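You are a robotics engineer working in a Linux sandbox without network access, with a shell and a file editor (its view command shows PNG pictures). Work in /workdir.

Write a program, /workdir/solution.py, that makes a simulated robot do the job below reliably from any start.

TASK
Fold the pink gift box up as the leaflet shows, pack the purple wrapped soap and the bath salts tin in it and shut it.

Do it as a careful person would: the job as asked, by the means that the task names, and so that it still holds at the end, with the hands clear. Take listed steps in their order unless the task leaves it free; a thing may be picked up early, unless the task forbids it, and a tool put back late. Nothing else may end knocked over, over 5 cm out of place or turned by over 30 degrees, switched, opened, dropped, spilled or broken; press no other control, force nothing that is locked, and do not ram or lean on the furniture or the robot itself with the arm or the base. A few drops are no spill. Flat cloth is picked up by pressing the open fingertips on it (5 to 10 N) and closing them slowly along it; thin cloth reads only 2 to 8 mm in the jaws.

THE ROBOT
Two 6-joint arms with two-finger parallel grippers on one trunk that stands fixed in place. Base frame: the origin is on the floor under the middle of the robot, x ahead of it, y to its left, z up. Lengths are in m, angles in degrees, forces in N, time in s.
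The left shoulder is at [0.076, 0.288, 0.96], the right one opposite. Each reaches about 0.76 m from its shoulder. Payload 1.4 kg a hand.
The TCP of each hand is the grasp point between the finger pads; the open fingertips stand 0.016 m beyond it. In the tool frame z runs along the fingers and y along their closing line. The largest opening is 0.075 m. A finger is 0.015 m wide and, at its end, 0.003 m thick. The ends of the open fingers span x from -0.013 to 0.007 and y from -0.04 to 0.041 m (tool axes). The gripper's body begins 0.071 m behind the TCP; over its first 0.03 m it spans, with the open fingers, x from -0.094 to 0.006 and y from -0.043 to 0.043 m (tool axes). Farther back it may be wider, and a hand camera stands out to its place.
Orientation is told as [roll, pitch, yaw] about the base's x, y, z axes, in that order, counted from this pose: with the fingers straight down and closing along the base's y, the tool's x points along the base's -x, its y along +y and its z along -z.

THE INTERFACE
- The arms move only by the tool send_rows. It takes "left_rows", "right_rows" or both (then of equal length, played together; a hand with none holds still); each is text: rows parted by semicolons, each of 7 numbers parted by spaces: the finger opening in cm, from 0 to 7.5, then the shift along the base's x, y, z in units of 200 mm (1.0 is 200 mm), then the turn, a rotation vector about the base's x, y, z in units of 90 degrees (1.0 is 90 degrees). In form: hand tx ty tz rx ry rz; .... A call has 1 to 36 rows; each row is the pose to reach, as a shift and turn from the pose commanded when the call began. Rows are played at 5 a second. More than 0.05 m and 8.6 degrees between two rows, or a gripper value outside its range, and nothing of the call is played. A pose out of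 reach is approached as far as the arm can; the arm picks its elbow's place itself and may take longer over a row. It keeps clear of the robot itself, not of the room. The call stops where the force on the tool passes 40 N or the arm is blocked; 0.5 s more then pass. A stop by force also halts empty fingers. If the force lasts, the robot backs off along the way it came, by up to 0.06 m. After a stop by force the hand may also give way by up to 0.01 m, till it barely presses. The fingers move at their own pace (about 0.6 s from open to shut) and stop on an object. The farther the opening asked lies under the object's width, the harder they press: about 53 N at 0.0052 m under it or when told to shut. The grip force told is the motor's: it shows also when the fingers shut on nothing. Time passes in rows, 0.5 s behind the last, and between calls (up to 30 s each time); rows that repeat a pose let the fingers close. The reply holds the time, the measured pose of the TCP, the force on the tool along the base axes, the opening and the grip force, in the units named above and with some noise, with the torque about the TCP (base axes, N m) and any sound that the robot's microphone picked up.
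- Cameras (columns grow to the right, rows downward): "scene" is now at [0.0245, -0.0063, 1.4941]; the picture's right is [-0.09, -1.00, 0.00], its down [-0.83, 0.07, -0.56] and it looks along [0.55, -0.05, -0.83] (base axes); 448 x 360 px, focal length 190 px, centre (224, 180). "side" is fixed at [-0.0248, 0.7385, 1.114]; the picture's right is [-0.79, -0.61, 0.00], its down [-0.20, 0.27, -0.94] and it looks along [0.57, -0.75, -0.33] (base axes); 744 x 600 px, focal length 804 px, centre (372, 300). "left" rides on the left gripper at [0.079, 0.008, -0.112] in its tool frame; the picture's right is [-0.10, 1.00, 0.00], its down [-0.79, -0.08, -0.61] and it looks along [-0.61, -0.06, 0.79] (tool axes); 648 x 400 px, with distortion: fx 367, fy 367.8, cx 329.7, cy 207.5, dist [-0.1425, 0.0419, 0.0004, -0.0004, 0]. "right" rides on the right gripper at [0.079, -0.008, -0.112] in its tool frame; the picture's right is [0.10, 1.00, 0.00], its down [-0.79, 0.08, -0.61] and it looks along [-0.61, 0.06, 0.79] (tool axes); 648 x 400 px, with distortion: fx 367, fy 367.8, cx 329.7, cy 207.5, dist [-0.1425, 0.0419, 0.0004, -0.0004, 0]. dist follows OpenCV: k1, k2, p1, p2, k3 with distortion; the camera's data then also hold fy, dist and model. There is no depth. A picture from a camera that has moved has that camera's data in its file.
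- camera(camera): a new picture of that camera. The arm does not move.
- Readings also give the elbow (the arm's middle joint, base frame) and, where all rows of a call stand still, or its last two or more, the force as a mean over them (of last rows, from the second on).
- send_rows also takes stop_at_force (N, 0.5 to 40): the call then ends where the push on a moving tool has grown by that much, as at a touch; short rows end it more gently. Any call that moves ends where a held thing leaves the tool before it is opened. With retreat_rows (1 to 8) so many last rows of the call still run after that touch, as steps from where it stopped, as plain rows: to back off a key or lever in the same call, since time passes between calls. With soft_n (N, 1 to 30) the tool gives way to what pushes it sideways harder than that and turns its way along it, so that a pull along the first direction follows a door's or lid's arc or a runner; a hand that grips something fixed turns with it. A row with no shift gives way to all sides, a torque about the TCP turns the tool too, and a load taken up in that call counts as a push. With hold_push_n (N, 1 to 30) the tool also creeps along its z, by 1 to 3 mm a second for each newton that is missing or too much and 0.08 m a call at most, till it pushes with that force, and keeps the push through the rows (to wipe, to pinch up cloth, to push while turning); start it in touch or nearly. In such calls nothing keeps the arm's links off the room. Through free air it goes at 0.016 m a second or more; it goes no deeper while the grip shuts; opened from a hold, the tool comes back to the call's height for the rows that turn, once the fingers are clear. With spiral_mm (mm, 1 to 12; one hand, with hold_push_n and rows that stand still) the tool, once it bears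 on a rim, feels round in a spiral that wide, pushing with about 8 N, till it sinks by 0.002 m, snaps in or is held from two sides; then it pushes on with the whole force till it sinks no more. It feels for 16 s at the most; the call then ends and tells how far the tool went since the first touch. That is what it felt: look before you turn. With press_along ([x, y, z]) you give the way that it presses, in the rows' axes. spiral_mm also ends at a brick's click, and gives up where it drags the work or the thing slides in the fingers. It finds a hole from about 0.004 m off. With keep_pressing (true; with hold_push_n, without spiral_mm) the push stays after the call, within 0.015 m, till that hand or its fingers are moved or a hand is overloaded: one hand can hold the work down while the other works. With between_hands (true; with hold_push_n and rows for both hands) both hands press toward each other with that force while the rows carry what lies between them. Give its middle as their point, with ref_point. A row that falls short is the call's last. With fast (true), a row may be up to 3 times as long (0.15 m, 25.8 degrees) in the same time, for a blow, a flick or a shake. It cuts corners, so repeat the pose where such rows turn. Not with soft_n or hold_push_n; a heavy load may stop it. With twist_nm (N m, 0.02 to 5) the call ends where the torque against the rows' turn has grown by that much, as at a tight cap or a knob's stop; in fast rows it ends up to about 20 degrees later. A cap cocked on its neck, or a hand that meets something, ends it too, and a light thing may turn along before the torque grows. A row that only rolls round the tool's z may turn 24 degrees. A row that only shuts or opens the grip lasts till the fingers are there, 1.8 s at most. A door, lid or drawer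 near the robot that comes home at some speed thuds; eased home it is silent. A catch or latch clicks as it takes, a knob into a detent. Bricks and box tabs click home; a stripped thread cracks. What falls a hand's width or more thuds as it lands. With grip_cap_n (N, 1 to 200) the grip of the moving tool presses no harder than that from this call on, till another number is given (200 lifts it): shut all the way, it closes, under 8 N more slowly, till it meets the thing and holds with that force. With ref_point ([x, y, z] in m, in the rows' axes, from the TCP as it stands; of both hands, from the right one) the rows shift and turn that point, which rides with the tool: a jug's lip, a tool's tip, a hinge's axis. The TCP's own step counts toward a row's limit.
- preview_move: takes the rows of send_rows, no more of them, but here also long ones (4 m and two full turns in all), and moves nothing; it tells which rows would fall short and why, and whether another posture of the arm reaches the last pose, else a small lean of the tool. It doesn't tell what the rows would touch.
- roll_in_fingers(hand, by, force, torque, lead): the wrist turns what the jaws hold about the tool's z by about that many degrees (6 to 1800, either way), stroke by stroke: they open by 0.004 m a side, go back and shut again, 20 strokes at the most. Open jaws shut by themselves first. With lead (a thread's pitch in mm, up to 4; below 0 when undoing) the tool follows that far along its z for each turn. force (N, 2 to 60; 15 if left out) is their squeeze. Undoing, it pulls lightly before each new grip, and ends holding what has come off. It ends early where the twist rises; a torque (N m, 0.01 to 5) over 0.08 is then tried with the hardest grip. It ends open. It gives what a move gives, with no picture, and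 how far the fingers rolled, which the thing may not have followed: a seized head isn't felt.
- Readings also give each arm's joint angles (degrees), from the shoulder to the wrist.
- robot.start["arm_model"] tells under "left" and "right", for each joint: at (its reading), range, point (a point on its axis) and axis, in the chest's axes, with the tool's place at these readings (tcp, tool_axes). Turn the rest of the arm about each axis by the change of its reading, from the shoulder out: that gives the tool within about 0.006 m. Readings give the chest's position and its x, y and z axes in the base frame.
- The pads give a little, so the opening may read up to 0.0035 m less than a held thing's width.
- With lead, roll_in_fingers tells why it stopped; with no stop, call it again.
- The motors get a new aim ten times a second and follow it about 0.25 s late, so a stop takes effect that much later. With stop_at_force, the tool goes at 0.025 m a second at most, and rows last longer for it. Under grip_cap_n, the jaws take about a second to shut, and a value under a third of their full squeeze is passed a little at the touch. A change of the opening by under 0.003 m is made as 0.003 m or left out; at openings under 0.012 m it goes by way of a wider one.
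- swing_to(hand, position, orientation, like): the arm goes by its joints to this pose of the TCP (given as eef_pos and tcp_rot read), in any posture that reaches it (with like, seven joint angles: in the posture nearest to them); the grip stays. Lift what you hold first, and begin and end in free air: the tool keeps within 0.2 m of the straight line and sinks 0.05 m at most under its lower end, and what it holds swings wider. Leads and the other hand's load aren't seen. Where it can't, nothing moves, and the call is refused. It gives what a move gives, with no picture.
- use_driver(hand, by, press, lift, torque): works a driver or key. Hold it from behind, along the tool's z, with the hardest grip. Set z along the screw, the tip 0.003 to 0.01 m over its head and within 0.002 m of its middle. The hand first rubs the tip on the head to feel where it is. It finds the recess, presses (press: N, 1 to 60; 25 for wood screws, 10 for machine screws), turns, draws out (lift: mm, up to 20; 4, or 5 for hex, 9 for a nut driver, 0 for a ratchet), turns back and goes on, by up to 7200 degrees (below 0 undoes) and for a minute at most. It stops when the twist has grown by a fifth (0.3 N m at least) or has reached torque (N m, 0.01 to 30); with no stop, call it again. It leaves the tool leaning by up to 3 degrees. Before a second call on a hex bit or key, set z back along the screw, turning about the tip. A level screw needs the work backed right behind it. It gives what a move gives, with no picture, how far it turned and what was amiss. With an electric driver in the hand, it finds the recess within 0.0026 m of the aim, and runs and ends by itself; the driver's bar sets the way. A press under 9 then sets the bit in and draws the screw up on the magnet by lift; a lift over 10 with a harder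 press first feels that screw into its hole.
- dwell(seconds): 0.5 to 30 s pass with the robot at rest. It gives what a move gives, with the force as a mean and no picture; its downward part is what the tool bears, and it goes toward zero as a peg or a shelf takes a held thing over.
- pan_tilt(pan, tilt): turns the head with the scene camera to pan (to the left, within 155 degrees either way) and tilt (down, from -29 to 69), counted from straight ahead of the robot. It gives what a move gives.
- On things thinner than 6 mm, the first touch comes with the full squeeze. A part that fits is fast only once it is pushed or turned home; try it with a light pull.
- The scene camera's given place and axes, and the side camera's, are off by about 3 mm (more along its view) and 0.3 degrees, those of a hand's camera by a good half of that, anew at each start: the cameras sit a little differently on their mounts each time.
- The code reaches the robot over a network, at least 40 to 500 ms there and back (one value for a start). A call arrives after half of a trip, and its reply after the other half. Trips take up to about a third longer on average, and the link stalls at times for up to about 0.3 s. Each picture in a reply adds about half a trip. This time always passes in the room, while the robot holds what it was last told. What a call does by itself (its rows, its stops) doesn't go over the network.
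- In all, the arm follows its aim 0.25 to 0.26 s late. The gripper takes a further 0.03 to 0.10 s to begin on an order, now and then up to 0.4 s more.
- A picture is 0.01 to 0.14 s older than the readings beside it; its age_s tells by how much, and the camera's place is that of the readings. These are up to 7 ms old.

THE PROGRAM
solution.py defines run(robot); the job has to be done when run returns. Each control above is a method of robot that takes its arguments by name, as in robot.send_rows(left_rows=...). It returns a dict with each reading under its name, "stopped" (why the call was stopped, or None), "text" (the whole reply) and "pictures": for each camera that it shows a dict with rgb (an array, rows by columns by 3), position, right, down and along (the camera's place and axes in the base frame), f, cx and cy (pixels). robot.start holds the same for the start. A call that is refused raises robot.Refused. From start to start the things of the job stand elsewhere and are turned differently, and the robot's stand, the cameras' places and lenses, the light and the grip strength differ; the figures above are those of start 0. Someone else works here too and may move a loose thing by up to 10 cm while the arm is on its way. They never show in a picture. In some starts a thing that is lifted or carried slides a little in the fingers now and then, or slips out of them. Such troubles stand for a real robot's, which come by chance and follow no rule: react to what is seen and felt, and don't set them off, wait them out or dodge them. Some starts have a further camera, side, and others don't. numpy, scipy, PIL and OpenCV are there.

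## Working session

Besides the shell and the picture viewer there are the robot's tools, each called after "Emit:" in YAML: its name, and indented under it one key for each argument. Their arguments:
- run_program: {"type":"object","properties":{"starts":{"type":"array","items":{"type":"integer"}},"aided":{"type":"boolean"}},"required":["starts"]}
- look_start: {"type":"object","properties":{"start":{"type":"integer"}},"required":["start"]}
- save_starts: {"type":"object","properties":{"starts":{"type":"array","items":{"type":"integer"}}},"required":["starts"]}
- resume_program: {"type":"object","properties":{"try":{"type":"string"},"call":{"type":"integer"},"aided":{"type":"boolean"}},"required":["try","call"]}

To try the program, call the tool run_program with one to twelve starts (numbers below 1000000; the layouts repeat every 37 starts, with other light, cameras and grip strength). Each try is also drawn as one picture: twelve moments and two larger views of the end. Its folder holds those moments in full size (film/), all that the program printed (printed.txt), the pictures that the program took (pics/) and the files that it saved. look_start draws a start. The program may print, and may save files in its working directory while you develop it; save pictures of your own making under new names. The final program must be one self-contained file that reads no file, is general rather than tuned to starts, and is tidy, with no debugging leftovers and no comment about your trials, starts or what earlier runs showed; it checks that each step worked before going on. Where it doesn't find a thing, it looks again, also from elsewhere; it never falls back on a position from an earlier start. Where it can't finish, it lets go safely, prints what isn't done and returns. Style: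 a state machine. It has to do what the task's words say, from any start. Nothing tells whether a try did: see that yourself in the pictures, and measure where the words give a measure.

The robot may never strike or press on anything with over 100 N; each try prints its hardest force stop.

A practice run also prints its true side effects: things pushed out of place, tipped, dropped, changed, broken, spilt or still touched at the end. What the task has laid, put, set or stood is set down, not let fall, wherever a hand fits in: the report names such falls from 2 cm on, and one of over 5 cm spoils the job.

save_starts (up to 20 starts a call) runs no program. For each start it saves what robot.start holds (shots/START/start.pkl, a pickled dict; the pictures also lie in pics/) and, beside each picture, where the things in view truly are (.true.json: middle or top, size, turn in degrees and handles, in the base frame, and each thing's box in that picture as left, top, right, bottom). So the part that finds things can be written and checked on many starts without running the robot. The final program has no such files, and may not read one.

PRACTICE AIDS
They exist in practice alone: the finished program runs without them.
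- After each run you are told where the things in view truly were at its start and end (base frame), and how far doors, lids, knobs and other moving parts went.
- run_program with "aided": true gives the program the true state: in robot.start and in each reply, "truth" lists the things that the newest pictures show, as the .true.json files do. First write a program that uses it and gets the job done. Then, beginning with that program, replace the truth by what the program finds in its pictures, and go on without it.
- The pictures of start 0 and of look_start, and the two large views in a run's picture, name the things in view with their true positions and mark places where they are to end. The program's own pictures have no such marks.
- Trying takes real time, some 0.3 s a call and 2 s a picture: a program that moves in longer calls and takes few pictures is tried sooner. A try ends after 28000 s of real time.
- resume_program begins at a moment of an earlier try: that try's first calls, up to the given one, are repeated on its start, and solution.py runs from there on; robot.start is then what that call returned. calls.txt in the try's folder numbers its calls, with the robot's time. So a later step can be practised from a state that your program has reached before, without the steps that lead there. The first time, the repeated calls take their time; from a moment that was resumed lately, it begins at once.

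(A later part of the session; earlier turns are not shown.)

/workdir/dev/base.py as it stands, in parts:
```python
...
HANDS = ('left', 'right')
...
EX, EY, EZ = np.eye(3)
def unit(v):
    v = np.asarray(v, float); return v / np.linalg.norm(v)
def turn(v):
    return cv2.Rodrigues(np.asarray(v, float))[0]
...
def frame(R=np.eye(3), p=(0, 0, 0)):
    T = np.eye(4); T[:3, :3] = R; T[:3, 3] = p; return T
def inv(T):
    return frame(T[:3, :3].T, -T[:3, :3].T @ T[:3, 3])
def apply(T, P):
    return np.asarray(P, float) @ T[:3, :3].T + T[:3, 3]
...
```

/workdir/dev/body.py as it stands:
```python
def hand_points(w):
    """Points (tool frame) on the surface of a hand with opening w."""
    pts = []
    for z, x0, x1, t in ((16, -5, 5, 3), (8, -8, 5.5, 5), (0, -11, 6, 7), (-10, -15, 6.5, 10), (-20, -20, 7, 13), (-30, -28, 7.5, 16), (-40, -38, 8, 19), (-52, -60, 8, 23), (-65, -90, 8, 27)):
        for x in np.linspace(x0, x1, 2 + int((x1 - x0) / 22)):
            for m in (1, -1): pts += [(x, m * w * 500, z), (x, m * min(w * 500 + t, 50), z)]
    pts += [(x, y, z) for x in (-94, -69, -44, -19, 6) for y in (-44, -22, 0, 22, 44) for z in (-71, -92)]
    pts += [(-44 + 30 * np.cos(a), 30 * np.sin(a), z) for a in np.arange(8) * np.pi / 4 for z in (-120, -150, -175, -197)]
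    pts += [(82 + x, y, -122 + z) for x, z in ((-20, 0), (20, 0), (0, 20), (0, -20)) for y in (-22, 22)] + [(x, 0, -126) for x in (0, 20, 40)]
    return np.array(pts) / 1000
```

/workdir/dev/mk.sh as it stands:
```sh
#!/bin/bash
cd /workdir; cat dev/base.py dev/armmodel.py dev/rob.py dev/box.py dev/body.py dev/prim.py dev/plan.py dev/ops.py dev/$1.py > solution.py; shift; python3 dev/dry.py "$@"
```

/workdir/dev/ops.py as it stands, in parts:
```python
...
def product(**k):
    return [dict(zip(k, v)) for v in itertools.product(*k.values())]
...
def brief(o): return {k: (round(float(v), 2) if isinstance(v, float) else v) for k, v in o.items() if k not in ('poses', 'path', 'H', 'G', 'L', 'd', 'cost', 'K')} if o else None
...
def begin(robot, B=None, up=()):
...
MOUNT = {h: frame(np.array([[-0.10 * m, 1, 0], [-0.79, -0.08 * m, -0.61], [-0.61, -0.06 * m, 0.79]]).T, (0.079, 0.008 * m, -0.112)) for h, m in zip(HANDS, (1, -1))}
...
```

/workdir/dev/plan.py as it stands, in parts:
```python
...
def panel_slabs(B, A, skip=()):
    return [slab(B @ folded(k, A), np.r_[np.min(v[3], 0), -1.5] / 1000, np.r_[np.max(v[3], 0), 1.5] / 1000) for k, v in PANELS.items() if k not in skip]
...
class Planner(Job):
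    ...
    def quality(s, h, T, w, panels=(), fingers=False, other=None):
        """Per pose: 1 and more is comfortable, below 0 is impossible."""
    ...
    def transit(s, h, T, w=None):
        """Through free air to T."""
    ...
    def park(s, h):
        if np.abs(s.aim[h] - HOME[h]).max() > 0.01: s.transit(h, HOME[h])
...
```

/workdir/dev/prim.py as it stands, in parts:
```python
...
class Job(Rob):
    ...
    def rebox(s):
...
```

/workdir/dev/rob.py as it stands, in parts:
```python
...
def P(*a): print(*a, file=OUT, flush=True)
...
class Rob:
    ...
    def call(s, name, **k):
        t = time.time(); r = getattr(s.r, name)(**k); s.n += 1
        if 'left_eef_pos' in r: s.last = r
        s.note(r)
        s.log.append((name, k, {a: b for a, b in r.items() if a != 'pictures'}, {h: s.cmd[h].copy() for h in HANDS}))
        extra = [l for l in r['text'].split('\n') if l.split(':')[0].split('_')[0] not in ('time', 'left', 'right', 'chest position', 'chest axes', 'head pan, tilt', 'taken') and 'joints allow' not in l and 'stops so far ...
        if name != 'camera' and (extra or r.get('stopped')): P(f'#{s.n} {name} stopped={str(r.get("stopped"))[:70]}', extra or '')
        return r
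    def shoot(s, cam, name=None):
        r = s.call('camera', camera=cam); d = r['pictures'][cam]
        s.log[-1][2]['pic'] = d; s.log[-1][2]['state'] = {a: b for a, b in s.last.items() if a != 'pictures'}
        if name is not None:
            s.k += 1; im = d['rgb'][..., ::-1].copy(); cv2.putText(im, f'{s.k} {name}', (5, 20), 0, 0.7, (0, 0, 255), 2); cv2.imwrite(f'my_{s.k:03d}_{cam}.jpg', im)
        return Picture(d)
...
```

View /workdir/view/a.png

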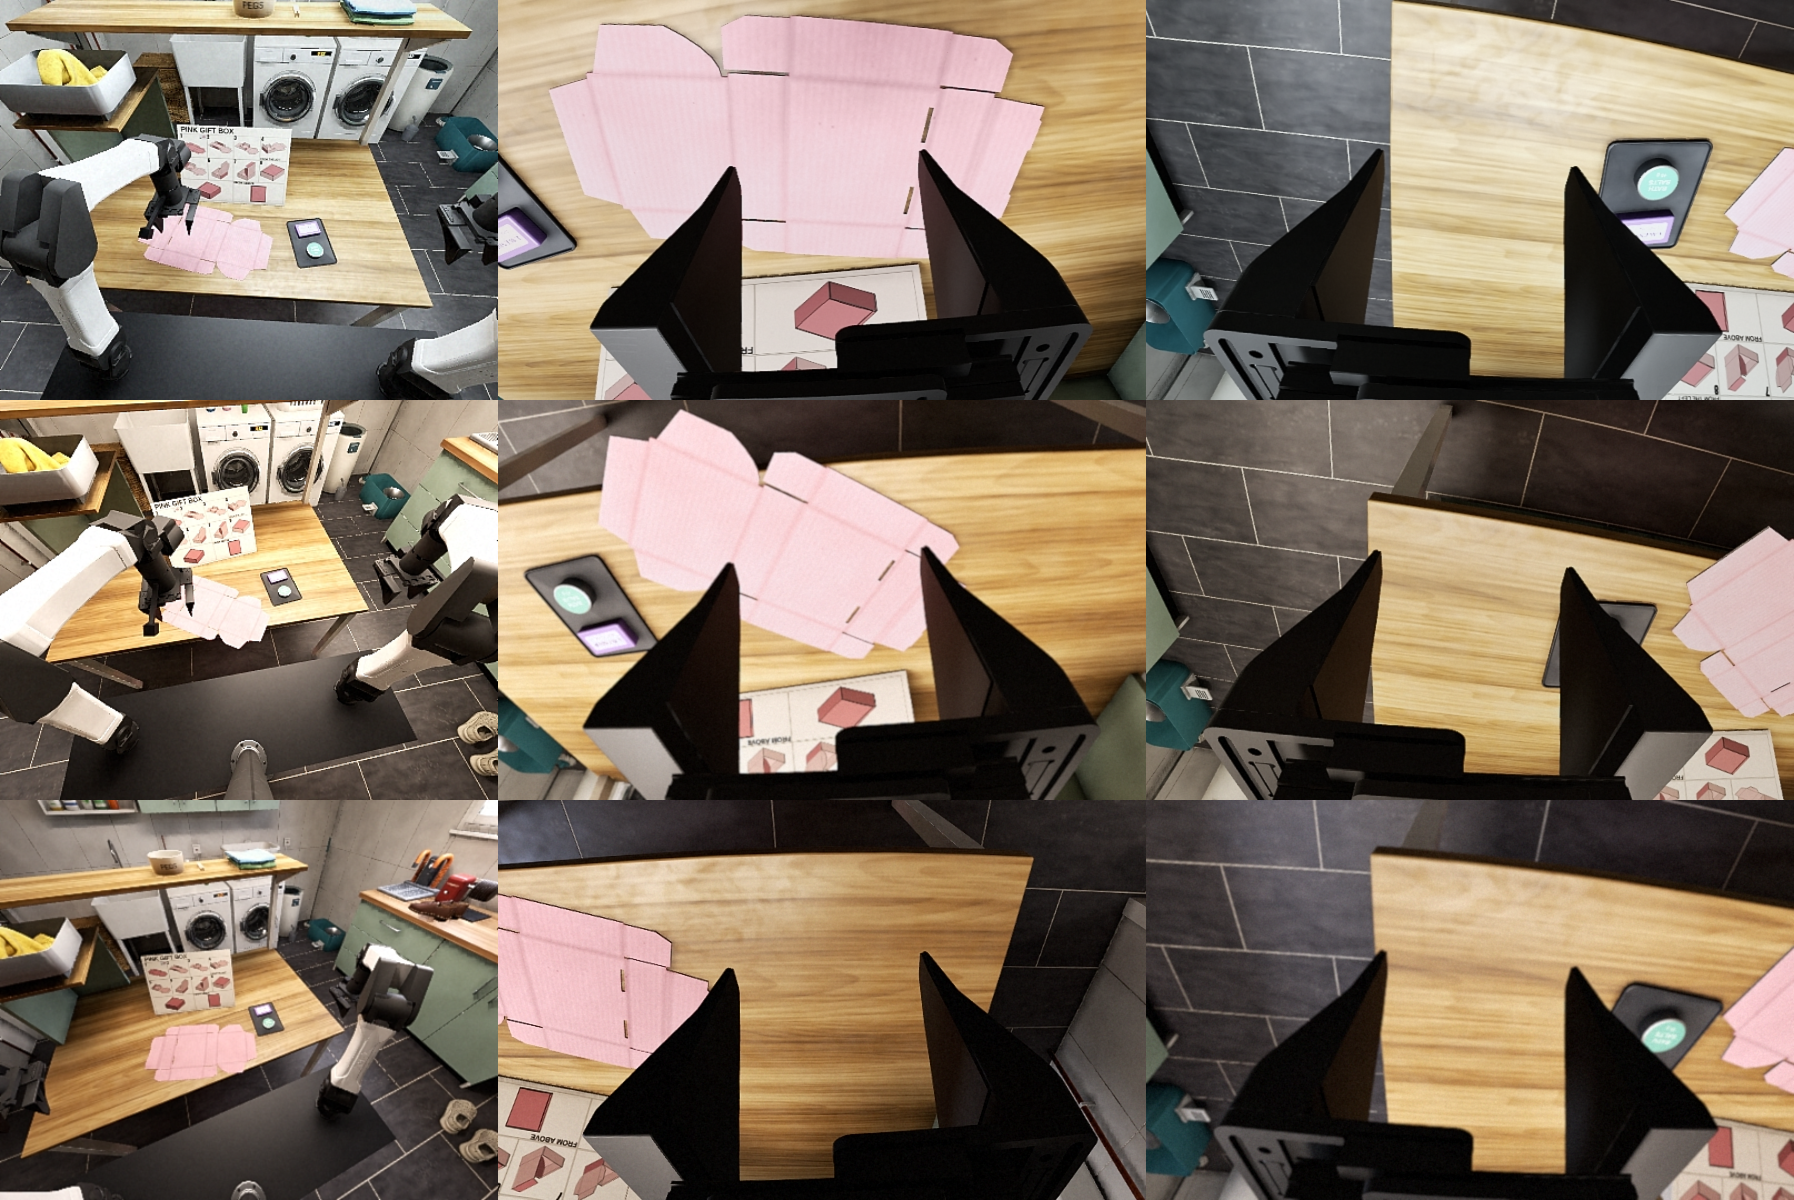

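```bash
cd /workdir; for r in runs/0[3-6]*; do n=$(ls $r | grep -E 'my_.*(left|right)' | wc -l); [ $n -gt 0 ] && echo $r $n; done; ls runs/062_start0 runs/062_start0/pics | head -40
```

```text
runs/040_start0 4
runs/062_start0:
calls.txt
film
film.png
log.pkl
my_001_side.jpg
my_002_side.jpg
my_003_side.jpg
my_004_side.jpg
my_005_side.jpg
my_006_side.jpg
my_007_side.jpg
my_008_side.jpg
my_009_side.jpg
my_010_side.jpg
my_011_side.jpg
my_012_side.jpg
my_013_side.jpg
my_014_side.jpg
my_015_side.jpg
my_016_side.jpg
my_017_side.jpg
out.txt
pics
printed.txt
solution.py

runs/062_start0/pics:
770_side.json
770_side.png
773_side.json
773_side.png
774_scene.json
774_scene.png
780_side.json
780_side.png
782_side.json
782_side.png
784_side.json
784_side.png
```

```bash
cd /workdir; cat > dev/e46.py <<'E'
def views(b, h, point, dist, el, az, up=10):
    opts = product(h=[h], roll=range(-40, 41, 20), daz=(0, -20, 20, -40, 40), dl=(0, 10))
    for o in opts:
        a, e = np.radians([az + o['daz'], el + o['dl']]); z = -np.array([np.cos(a) * np.cos(e), np.sin(a) * np.cos(e), np.sin(e)]); x = -unit(np.cross(z, EZ))
        C = frame(np.array([x, np.cross(z, x), z]).T @ turn(EZ * np.radians(o['roll'])) @ turn(-EX * np.radians(up)), point - z * dist)
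        M = MOUNT[h].copy(); u, _, vt = np.linalg.svd(M[:3, :3]); M[:3, :3] = u @ vt
        o.update(poses=[C @ inv(M)], cost=abs(o['roll']) / 100 + abs(o['daz']) / 100 + o['dl'] / 50)
    for o, q in zip(opts, b.quality(h, [o['poses'][0] for o in opts], 0.075, panel_slabs(b.B, b.A), True)): o['score'] = min(q, 1) - o['cost'] - 5 * (q < 0.5)
    return max(opts, key=lambda o: o['score'])
def work(robot):
    b = begin(robot); c = apply(b.F, (0, 0.04, 0.02))
    for h, m in zip(HANDS, (1, -1)):
        for dist, el, az, w in ((0.36, 58, 180 - 55 * m, 0.0), (0.26, 65, 180 - 30 * m, 0.0), (0.27, 50, 180 - 70 * m, 0.05)):
            o = views(b, h, c, dist, el, az); P('==', brief(o))
            if o['score'] < -3: continue
            b.transit(h, o['poses'][0], w); b.call('dwell', seconds=0.5); b.shoot(h, 'v')
        b.park(h)
    b.rebox()
E
dev/mk.sh e46; FROM=051_start0:78 dev/mk.sh e46
```

```text
== {'h': 'left', 'roll': 0, 'daz': 0, 'dl': 0, 'score': 1.0}
== {'h': 'left', 'roll': 0, 'daz': 0, 'dl': 0, 'score': 1.0}
== {'h': 'left', 'roll': 0, 'daz': 0, 'dl': 0, 'score': 1.0}
== {'h': 'right', 'roll': 0, 'daz': 0, 'dl': 0, 'score': 1.0}
== {'h': 'right', 'roll': 20, 'daz': 0, 'dl': 0, 'score': 0.8}
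== {'h': 'right', 'roll': 0, 'daz': 0, 'dl': 0, 'score': 1.0}
rows 119Traceback (most recent call last):
  File "/workdir/dev/dry.py", line 44, in <module>
    f = Fake(st); g['run'](f); g['OUT'].close()
                  ~~~~~~~~^^^
  File "solution.py", line 640, in run
    try: work(robot)
         ~~~~^^^^^^^
  File "solution.py", line 820, in work
    b = begin(robot); c = apply(b.F, (0, 0.04, 0.02))
                                ^^^
AttributeError: 'Ops' object has no attribute 'F'
```

```bash
cd /workdir; sed -i 's/c = apply(b.F, (0, 0.04, 0.02))/c = apply(b.B, (0, 0.04, 0.02))/' dev/e46.py; dev/mk.sh e46; tail -3 runs/062_start0/calls.txt
```

```text
== {'h': 'left', 'roll': 0, 'daz': 0, 'dl': 0, 'score': 1.0}
== {'h': 'left', 'roll': 0, 'daz': 0, 'dl': 0, 'score': 1.0}
== {'h': 'left', 'roll': 0, 'daz': 0, 'dl': 0, 'score': 1.0}
== {'h': 'right', 'roll': -40, 'daz': 0, 'dl': 0, 'score': 0.55}
== {'h': 'right', 'roll': 40, 'daz': -40, 'dl': 0, 'score': 0.2}
== {'h': 'right', 'roll': -20, 'daz': 0, 'dl': 0, 'score': 0.8}
rows 158
750 1386.8 s send_rows
751 1417.5 s dwell
752 1417.6 s camera
```

Emit:
resume_program:
  try: "051_start0"
  call: 696
  aided: true

```text
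start 0: the program ran to its end; ended at 1337 s after 26 calls; force stops 0; side effects: none; picture: runs/063_start0/film.png
truly, at the start (base frame, m): pink gift box middle [0.462, 0.098, 0.721], turned -14.0 degrees; purple wrapped soap middle [0.556, -0.25, 0.734], turned -80.0 degrees; pink gift box inside top [0.463, 0.1, 0.723], turned -14.0 degrees; bath salts tin middle [0.47, -0.258, 0.734], turned -84.0 degrees; pink gift box left side middle [0.358, 0.124, 0.721], turned to -0.0 degrees (shut 90.0, open 0.0); pink gift box left front ear middle [0.335, 0.029, 0.721], turned to -0.0 degrees (shut 90.0, open 0.0); pink gift box front wall middle [0.439, 0.004, 0.721], turned to -0.0 degrees (shut 90.0, open 0.0); pink gift box left back ear middle [0.381, 0.218, 0.721], turned to 0.0 degrees (shut 90.0, open 0.0); pink gift box wall top middle [0.432, -0.024, 0.721], turned to -0.0 degrees (shut 90.0, open 0.0); pink gift box inner wall middle [0.426, -0.052, 0.721], turned to -0.0 degrees (shut 90.0, open 0.0); pink gift box back wall middle [0.485, 0.193, 0.721], turned to -0.0 degrees (shut 90.0, open 0.0); pink gift box right side middle [0.566, 0.073, 0.721], turned to -0.0 degrees (shut 90.0, open 0.0); pink gift box right front ear middle [0.543, -0.021, 0.721], turned to -0.0 degrees (shut 90.0, open 0.0); pink gift box left lid wing middle [0.414, 0.308, 0.721], turned to 0.0 degrees (shut 90.0, open 0.0); pink gift box lid middle [0.507, 0.282, 0.721], turned to 0.0 degrees (shut 90.0, open 0.0); pink gift box right back ear middle [0.589, 0.167, 0.721], turned to 0.0 degrees (shut 90.0, open 0.0)
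truly, at the end (base frame, m): pink gift box middle [0.411, 0.001, 0.721], turned -11.0 degrees; purple wrapped soap middle [0.382, 0.01, 0.733], turned -100.0 degrees; pink gift box inside top [0.412, 0.002, 0.723], turned -11.0 degrees; bath salts tin middle [0.443, 0.0, 0.733], turned -95.0 degrees; pink gift box lid flap middle [0.451, 0.208, 0.86], turned to 53.3 degrees (shut 90.0, open 0.0); pink gift box left lid wing middle [0.366, 0.165, 0.812], turned to 95.6 degrees (shut 90.0, open 0.0); pink gift box lid middle [0.442, 0.161, 0.795], turned to 5.3 degrees (shut 90.0, open 0.0); black soap tray middle [0.513, -0.254, 0.724], turned -84.0 degrees; pink gift box right lid wing middle [0.516, 0.136, 0.812], turned to 88.5 degrees (shut 90.0, open 0.0); pink gift box left back ear middle [0.372, 0.08, 0.748], turned to 84.9 degrees (shut 90.0, open 0.0); pink gift box wall top middle [0.398, -0.067, 0.773], turned to 82.7 degrees (shut 90.0, open 0.0); pink gift box back wall middle [0.429, 0.091, 0.737], turned to 36.0 degrees (shut 90.0, open 0.0); pink gift box front wall middle [0.398, -0.07, 0.747], turned to 89.5 degrees (shut 90.0, open 0.0); pink gift box left front ear middle [0.347, -0.057, 0.748], turned to 89.6 degrees (shut 90.0, open 0.0); pink gift box inner wall middle [0.399, -0.063, 0.748], turned to 96.4 degrees (shut 90.0, open 0.0); pink gift box right front ear middle [0.45, -0.077, 0.748], turned to 89.7 degrees (shut 90.0, open 0.0)
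truly, parts that move: pink gift box left side turns from 90 (shut) to 0 (open) degrees: -0 at the start, -0 to 88.8 on the way, 88.8 at the end; pink gift box left front ear turns from 90 (shut) to 0 (open) degrees: -0 at the start, -0 to 89.6 on the way, 89.6 at the end; pink gift box front wall turns from 90 (shut) to 0 (open) degrees: -0 at the start, -0 to 89.5 on the way, 89.5 at the end; pink gift box left back ear turns from 90 (shut) to 0 (open) degrees: 0 at the start, 0 to 84.9 on the way, 84.9 at the end; pink gift box wall top turns from 90 (shut) to 0 (open) degrees: -0 at the start, -0 to 82.7 on the way, 82.7 at the end; pink gift box inner wall turns from 90 (shut) to 0 (open) degrees: -0 at the start, -0 to 96.4 on the way, 96.4 at the end; pink gift box back wall turns from 90 (shut) to 0 (open) degrees: -0 at the start, -0 to 36 on the way, 36 at the end; pink gift box right side turns from 90 (shut) to 0 (open) degrees: -0 at the start, -0 to 88.8 on the way, 88.8 at the end
```

Emit:
resume_program:
  try: "035_start0"
  call: 252
  aided: true

```text
start 0: the program ran to its end; ended at 569 s after 26 calls; force stops 0; side effects: none; picture: runs/064_start0/film.png
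truly, at the start (base frame, m): pink gift box middle [0.462, 0.098, 0.721], turned -14.0 degrees; purple wrapped soap middle [0.556, -0.25, 0.734], turned -80.0 degrees; pink gift box inside top [0.463, 0.1, 0.723], turned -14.0 degrees; bath salts tin middle [0.47, -0.258, 0.734], turned -84.0 degrees; pink gift box left side middle [0.358, 0.124, 0.721], turned to -0.0 degrees (shut 90.0, open 0.0); pink gift box left front ear middle [0.335, 0.029, 0.721], turned to -0.0 degrees (shut 90.0, open 0.0); pink gift box front wall middle [0.439, 0.004, 0.721], turned to -0.0 degrees (shut 90.0, open 0.0); pink gift box left back ear middle [0.381, 0.218, 0.721], turned to 0.0 degrees (shut 90.0, open 0.0); pink gift box wall top middle [0.432, -0.024, 0.721], turned to -0.0 degrees (shut 90.0, open 0.0); pink gift box inner wall middle [0.426, -0.052, 0.721], turned to -0.0 degrees (shut 90.0, open 0.0); pink gift box back wall middle [0.485, 0.193, 0.721], turned to -0.0 degrees (shut 90.0, open 0.0); pink gift box right side middle [0.566, 0.073, 0.721], turned to -0.0 degrees (shut 90.0, open 0.0); pink gift box right front ear middle [0.543, -0.021, 0.721], turned to -0.0 degrees (shut 90.0, open 0.0); pink gift box left lid wing middle [0.414, 0.308, 0.721], turned to 0.0 degrees (shut 90.0, open 0.0); pink gift box lid middle [0.507, 0.282, 0.721], turned to 0.0 degrees (shut 90.0, open 0.0); pink gift box right back ear middle [0.589, 0.167, 0.721], turned to 0.0 degrees (shut 90.0, open 0.0)
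truly, at the end (base frame, m): pink gift box middle [0.415, 0.003, 0.722], turned -40.0 degrees; purple wrapped soap middle [0.556, -0.25, 0.734], turned -80.0 degrees; pink gift box inside top [0.416, 0.004, 0.723], turned -40.0 degrees; bath salts tin middle [0.47, -0.258, 0.734], turned -84.0 degrees; pink gift box left lid wing middle [0.464, 0.212, 0.722], turned to 0.0 degrees (shut 90.0, open 0.0); black soap tray middle [0.513, -0.254, 0.724], turned -84.0 degrees; pink gift box inner wall middle [0.316, -0.116, 0.722], turned to 0.0 degrees (shut 90.0, open 0.0); pink gift box left back ear middle [0.414, 0.098, 0.754], turned to 80.2 degrees (shut 90.0, open 0.0); pink gift box right front ear middle [0.418, -0.095, 0.756], turned to 79.7 degrees (shut 90.0, open 0.0); pink gift box wall top middle [0.334, -0.094, 0.722], turned to 0.0 degrees (shut 90.0, open 0.0); pink gift box left side middle [0.347, 0.06, 0.746], turned to 74.3 degrees (shut 90.0, open 0.0); pink gift box front wall middle [0.352, -0.072, 0.722], turned to 0.3 degrees (shut 90.0, open 0.0); pink gift box lid flap middle [0.592, 0.216, 0.722], turned to 0.1 degrees (shut 90.0, open 0.0); pink gift box lid middle [0.536, 0.149, 0.722], turned to 0.1 degrees (shut 90.0, open 0.0); pink gift box back wall middle [0.477, 0.078, 0.722], turned to -0.1 degrees (shut 90.0, open 0.0); pink gift box left front ear middle [0.32, -0.016, 0.754], turned to 76.2 degrees (shut 90.0, open 0.0)
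truly, parts that move: pink gift box left side turns from 90 (shut) to 0 (open) degrees: -0 at the start, -0 to 136.6 on the way, 74.3 at the end; pink gift box left front ear turns from 90 (shut) to 0 (open) degrees: -0 at the start, -3.8 to 144.5 on the way, 76.2 at the end; pink gift box front wall turns from 90 (shut) to 0 (open) degrees: -0 at the start, -0 to 0.9 on the way, 0.3 at the end; pink gift box left back ear turns from 90 (shut) to 0 (open) degrees: 0 at the start, -3.8 to 144.2 on the way, 80.2 at the end; pink gift box wall top turns from 90 (shut) to 0 (open) degrees: -0 at the start, -0 to -0 on the way, 0 at the end; pink gift box inner wall turns from 90 (shut) to 0 (open) degrees: -0 at the start, -0 to -0 on the way, 0 at the end; pink gift box back wall turns from 90 (shut) to 0 (open) degrees: -0 at the start, -0.8 to 0.3 on the way, -0.1 at the end; pink gift box right side turns from 90 (shut) to 0 (open) degrees: -0 at the start, -0 to 121.5 on the way, 67.1 at the end
```

Emit:
resume_program:
  try: "050_start0"
  call: 618
  aided: true

```text
start 0: the program ran to its end; ended at 1176 s after 26 calls; force stops 0; side effects: none; picture: runs/065_start0/film.png
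truly, at the start (base frame, m): pink gift box middle [0.462, 0.098, 0.721], turned -14.0 degrees; purple wrapped soap middle [0.556, -0.25, 0.734], turned -80.0 degrees; pink gift box inside top [0.463, 0.1, 0.723], turned -14.0 degrees; bath salts tin middle [0.47, -0.258, 0.734], turned -84.0 degrees; pink gift box left side middle [0.358, 0.124, 0.721], turned to -0.0 degrees (shut 90.0, open 0.0); pink gift box left front ear middle [0.335, 0.029, 0.721], turned to -0.0 degrees (shut 90.0, open 0.0); pink gift box front wall middle [0.439, 0.004, 0.721], turned to -0.0 degrees (shut 90.0, open 0.0); pink gift box left back ear middle [0.381, 0.218, 0.721], turned to 0.0 degrees (shut 90.0, open 0.0); pink gift box wall top middle [0.432, -0.024, 0.721], turned to -0.0 degrees (shut 90.0, open 0.0); pink gift box inner wall middle [0.426, -0.052, 0.721], turned to -0.0 degrees (shut 90.0, open 0.0); pink gift box back wall middle [0.485, 0.193, 0.721], turned to -0.0 degrees (shut 90.0, open 0.0); pink gift box right side middle [0.566, 0.073, 0.721], turned to -0.0 degrees (shut 90.0, open 0.0); pink gift box right front ear middle [0.543, -0.021, 0.721], turned to -0.0 degrees (shut 90.0, open 0.0); pink gift box left lid wing middle [0.414, 0.308, 0.721], turned to 0.0 degrees (shut 90.0, open 0.0); pink gift box lid middle [0.507, 0.282, 0.721], turned to 0.0 degrees (shut 90.0, open 0.0); pink gift box right back ear middle [0.589, 0.167, 0.721], turned to 0.0 degrees (shut 90.0, open 0.0)
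truly, at the end (base frame, m): pink gift box middle [0.453, 0.066, 0.767], turned 12.0 degrees; purple wrapped soap middle [0.556, -0.25, 0.734], turned -80.0 degrees; pink gift box inside top [0.453, 0.068, 0.767], turned 12.0 degrees; bath salts tin middle [0.47, -0.258, 0.734], turned -84.0 degrees; pink gift box lid flap middle [0.4, 0.317, 0.743], turned to 31.3 degrees (shut 90.0, open 0.0); pink gift box left lid wing middle [0.344, 0.221, 0.745], turned to 95.6 degrees (shut 90.0, open 0.0); pink gift box lid middle [0.418, 0.235, 0.726], turned to 3.8 degrees (shut 90.0, open 0.0); pink gift box right lid wing middle [0.493, 0.253, 0.745], turned to 88.5 degrees (shut 90.0, open 0.0); black soap tray middle [0.513, -0.254, 0.724], turned -84.0 degrees; pink gift box left back ear middle [0.386, 0.125, 0.742], turned to 85.1 degrees (shut 90.0, open 0.0); pink gift box back wall middle [0.437, 0.145, 0.721], turned to 39.6 degrees (shut 90.0, open 0.0); pink gift box right back ear middle [0.491, 0.147, 0.742], turned to 84.8 degrees (shut 90.0, open 0.0); pink gift box left side middle [0.37, 0.065, 0.787], turned to 88.8 degrees (shut 90.0, open 0.0); pink gift box wall top middle [0.458, 0.047, 0.851], turned to 82.7 degrees (shut 90.0, open 0.0); pink gift box right side middle [0.53, 0.099, 0.787], turned to 88.8 degrees (shut 90.0, open 0.0); pink gift box inner wall middle [0.46, 0.034, 0.829], turned to 96.4 degrees (shut 90.0, open 0.0)
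truly, parts that move: pink gift box left side turns from 90 (shut) to 0 (open) degrees: -0 at the start, -0 to 88.8 on the way, 88.8 at the end; pink gift box left front ear turns from 90 (shut) to 0 (open) degrees: -0 at the start, -0 to 89.7 on the way, 89.7 at the end; pink gift box front wall turns from 90 (shut) to 0 (open) degrees: -0 at the start, -0 to 89.5 on the way, 89.5 at the end; pink gift box left back ear turns from 90 (shut) to 0 (open) degrees: 0 at the start, 0 to 85.1 on the way, 85.1 at the end; pink gift box wall top turns from 90 (shut) to 0 (open) degrees: -0 at the start, -0 to 82.7 on the way, 82.7 at the end; pink gift box inner wall turns from 90 (shut) to 0 (open) degrees: -0 at the start, -0 to 96.4 on the way, 96.4 at the end; pink gift box back wall turns from 90 (shut) to 0 (open) degrees: -0 at the start, -0 to 39.6 on the way, 39.6 at the end; pink gift box right side turns from 90 (shut) to 0 (open) degrees: -0 at the start, -0 to 88.8 on the way, 88.8 at the end
```

Emit:
resume_program:
  try: "062_start0"
  call: 752
  aided: true

```text
start 0: the program ran to its end; ended at 1443 s after 17 calls; force stops 0; side effects: none; picture: runs/066_start0/film.png
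truly, at the start (base frame, m): pink gift box middle [0.462, 0.098, 0.721], turned -14.0 degrees; purple wrapped soap middle [0.556, -0.25, 0.734], turned -80.0 degrees; pink gift box inside top [0.463, 0.1, 0.723], turned -14.0 degrees; bath salts tin middle [0.47, -0.258, 0.734], turned -84.0 degrees; pink gift box left side middle [0.358, 0.124, 0.721], turned to -0.0 degrees (shut 90.0, open 0.0); pink gift box left front ear middle [0.335, 0.029, 0.721], turned to -0.0 degrees (shut 90.0, open 0.0); pink gift box front wall middle [0.439, 0.004, 0.721], turned to -0.0 degrees (shut 90.0, open 0.0); pink gift box left back ear middle [0.381, 0.218, 0.721], turned to 0.0 degrees (shut 90.0, open 0.0); pink gift box wall top middle [0.432, -0.024, 0.721], turned to -0.0 degrees (shut 90.0, open 0.0); pink gift box inner wall middle [0.426, -0.052, 0.721], turned to -0.0 degrees (shut 90.0, open 0.0); pink gift box back wall middle [0.485, 0.193, 0.721], turned to -0.0 degrees (shut 90.0, open 0.0); pink gift box right side middle [0.566, 0.073, 0.721], turned to -0.0 degrees (shut 90.0, open 0.0); pink gift box right front ear middle [0.543, -0.021, 0.721], turned to -0.0 degrees (shut 90.0, open 0.0); pink gift box left lid wing middle [0.414, 0.308, 0.721], turned to 0.0 degrees (shut 90.0, open 0.0); pink gift box lid middle [0.507, 0.282, 0.721], turned to 0.0 degrees (shut 90.0, open 0.0); pink gift box right back ear middle [0.589, 0.167, 0.721], turned to 0.0 degrees (shut 90.0, open 0.0)
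truly, at the end (base frame, m): pink gift box middle [0.411, 0.007, 0.721], turned -12.0 degrees; black soap tray middle [0.513, -0.254, 0.724], turned -84.0 degrees; pink gift box left back ear middle [0.373, 0.084, 0.747], turned to 89.5 degrees (shut 90.0, open 0.0); pink gift box wall top middle [0.397, -0.061, 0.773], turned to 82.7 degrees (shut 90.0, open 0.0); pink gift box back wall middle [0.425, 0.078, 0.747], turned to 87.7 degrees (shut 90.0, open 0.0); pink gift box front wall middle [0.396, -0.064, 0.747], turned to 89.5 degrees (shut 90.0, open 0.0); pink gift box inner wall middle [0.398, -0.057, 0.748], turned to 96.4 degrees (shut 90.0, open 0.0); pink gift box left lid wing middle [0.338, 0.026, 0.75], turned to 95.0 degrees (shut 90.0, open 0.0); pink gift box left side middle [0.331, 0.023, 0.747], turned to 89.8 degrees (shut 90.0, open 0.0)
truly, parts that move: pink gift box left side turns from 90 (shut) to 0 (open) degrees: -0 at the start, -0 to 89.8 on the way, 89.8 at the end; pink gift box left front ear turns from 90 (shut) to 0 (open) degrees: -0 at the start, -0 to -0 on the way, -0 at the end; pink gift box front wall turns from 90 (shut) to 0 (open) degrees: -0 at the start, -0 to 89.5 on the way, 89.5 at the end; pink gift box left back ear turns from 90 (shut) to 0 (open) degrees: 0 at the start, 0 to 90 on the way, 89.5 at the end; pink gift box wall top turns from 90 (shut) to 0 (open) degrees: -0 at the start, -0 to 82.7 on the way, 82.7 at the end; pink gift box inner wall turns from 90 (shut) to 0 (open) degrees: -0 at the start, -0 to 96.4 on the way, 96.4 at the end; pink gift box back wall turns from 90 (shut) to 0 (open) degrees: -0 at the start, -0 to 90.5 on the way, 87.7 at the end; pink gift box right side turns from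 90 (shut) to 0 (open) degrees: -0 at the start, -0 to 89.8 on the way, 89.8 at the end
```

```bash
cd /workdir; python3 -c "
import cv2,numpy as np,glob
rows=[]
for r in ('064','065','063','066'):
    fs=[f for f in sorted(glob.glob(f'runs/{r}_start0/pics/*.png')) if 'left' in f or 'right' in f]
    print(r,[f.split('/')[-1] for f in fs])
    ims=[cv2.imread(f) for f in fs]
    rows.append(np.hstack([ims[i] for i in (0,3,5)]))
cv2.imwrite('view/a.png',np.vstack(rows))"
```

```text
064 ['300_left.png', '303_left.png', '306_left.png', '310_right.png', '314_right.png', '317_right.png']
065 ['695_left.png', '698_left.png', '701_left.png', '705_right.png', '708_right.png', '711_right.png']
063 ['777_left.png', '780_left.png', '783_left.png', '787_right.png', '790_right.png', '793_right.png']
066 ['835_left.png', '839_right.png', '842_right.png']Traceback (most recent call last):
  File "<string>", line 8, in <module>
    rows.append(np.hstack([ims[i] for i in (0,3,5)]))
                           ~~~^^^
IndexError: list index out of range
```

View /workdir/view/a.png

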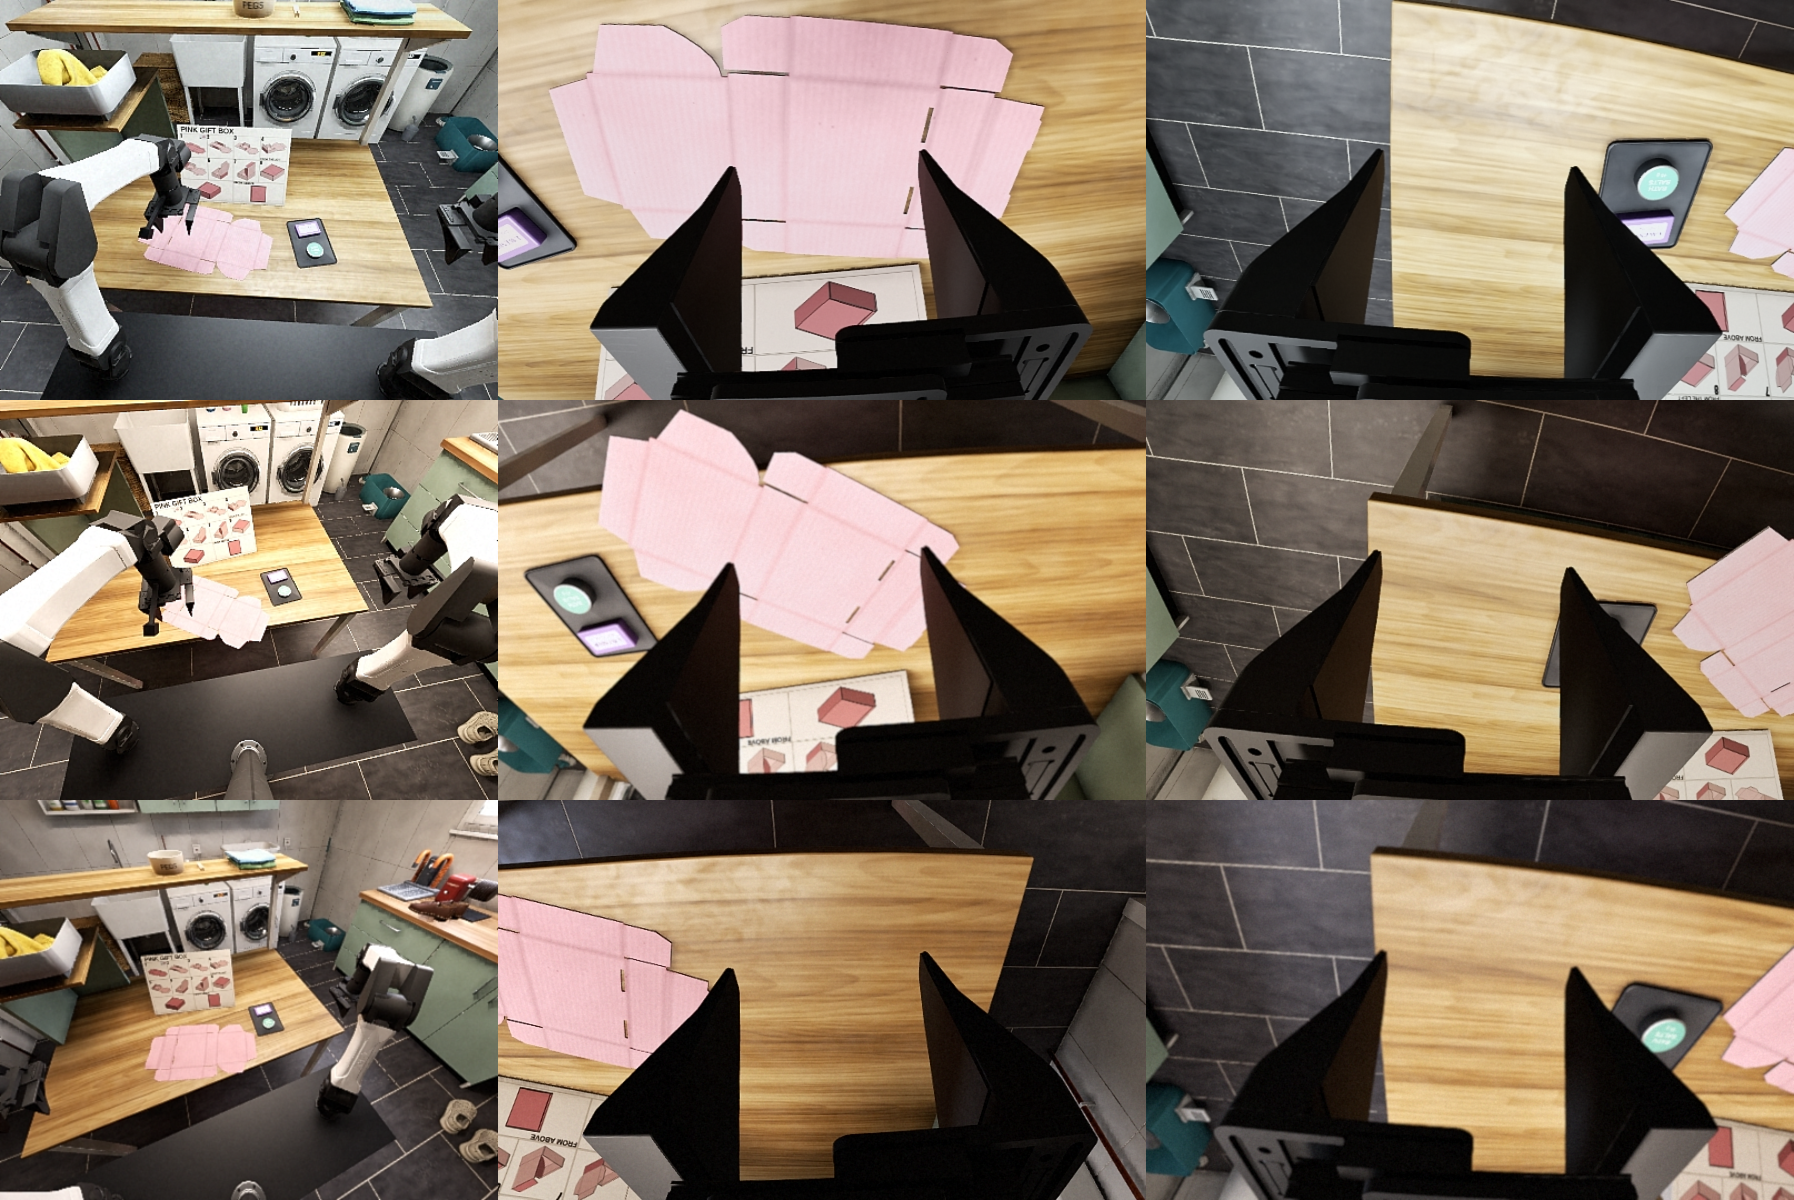

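```bash
cd /workdir; python3 -c "
import cv2,numpy as np,glob
rows=[]
for r,sel in (('064',(0,3,5)),('065',(0,3,4)),('063',(0,3,4)),('066',(0,1,2))):
    fs=[f for f in sorted(glob.glob(f'runs/{r}_start0/pics/*.png')) if 'left' in f or 'right' in f]
    rows.append(np.hstack([cv2.imread(fs[i]) for i in sel]))
cv2.imwrite('view/a.png',np.vstack(rows))" && echo ok
```

```text
ok
```

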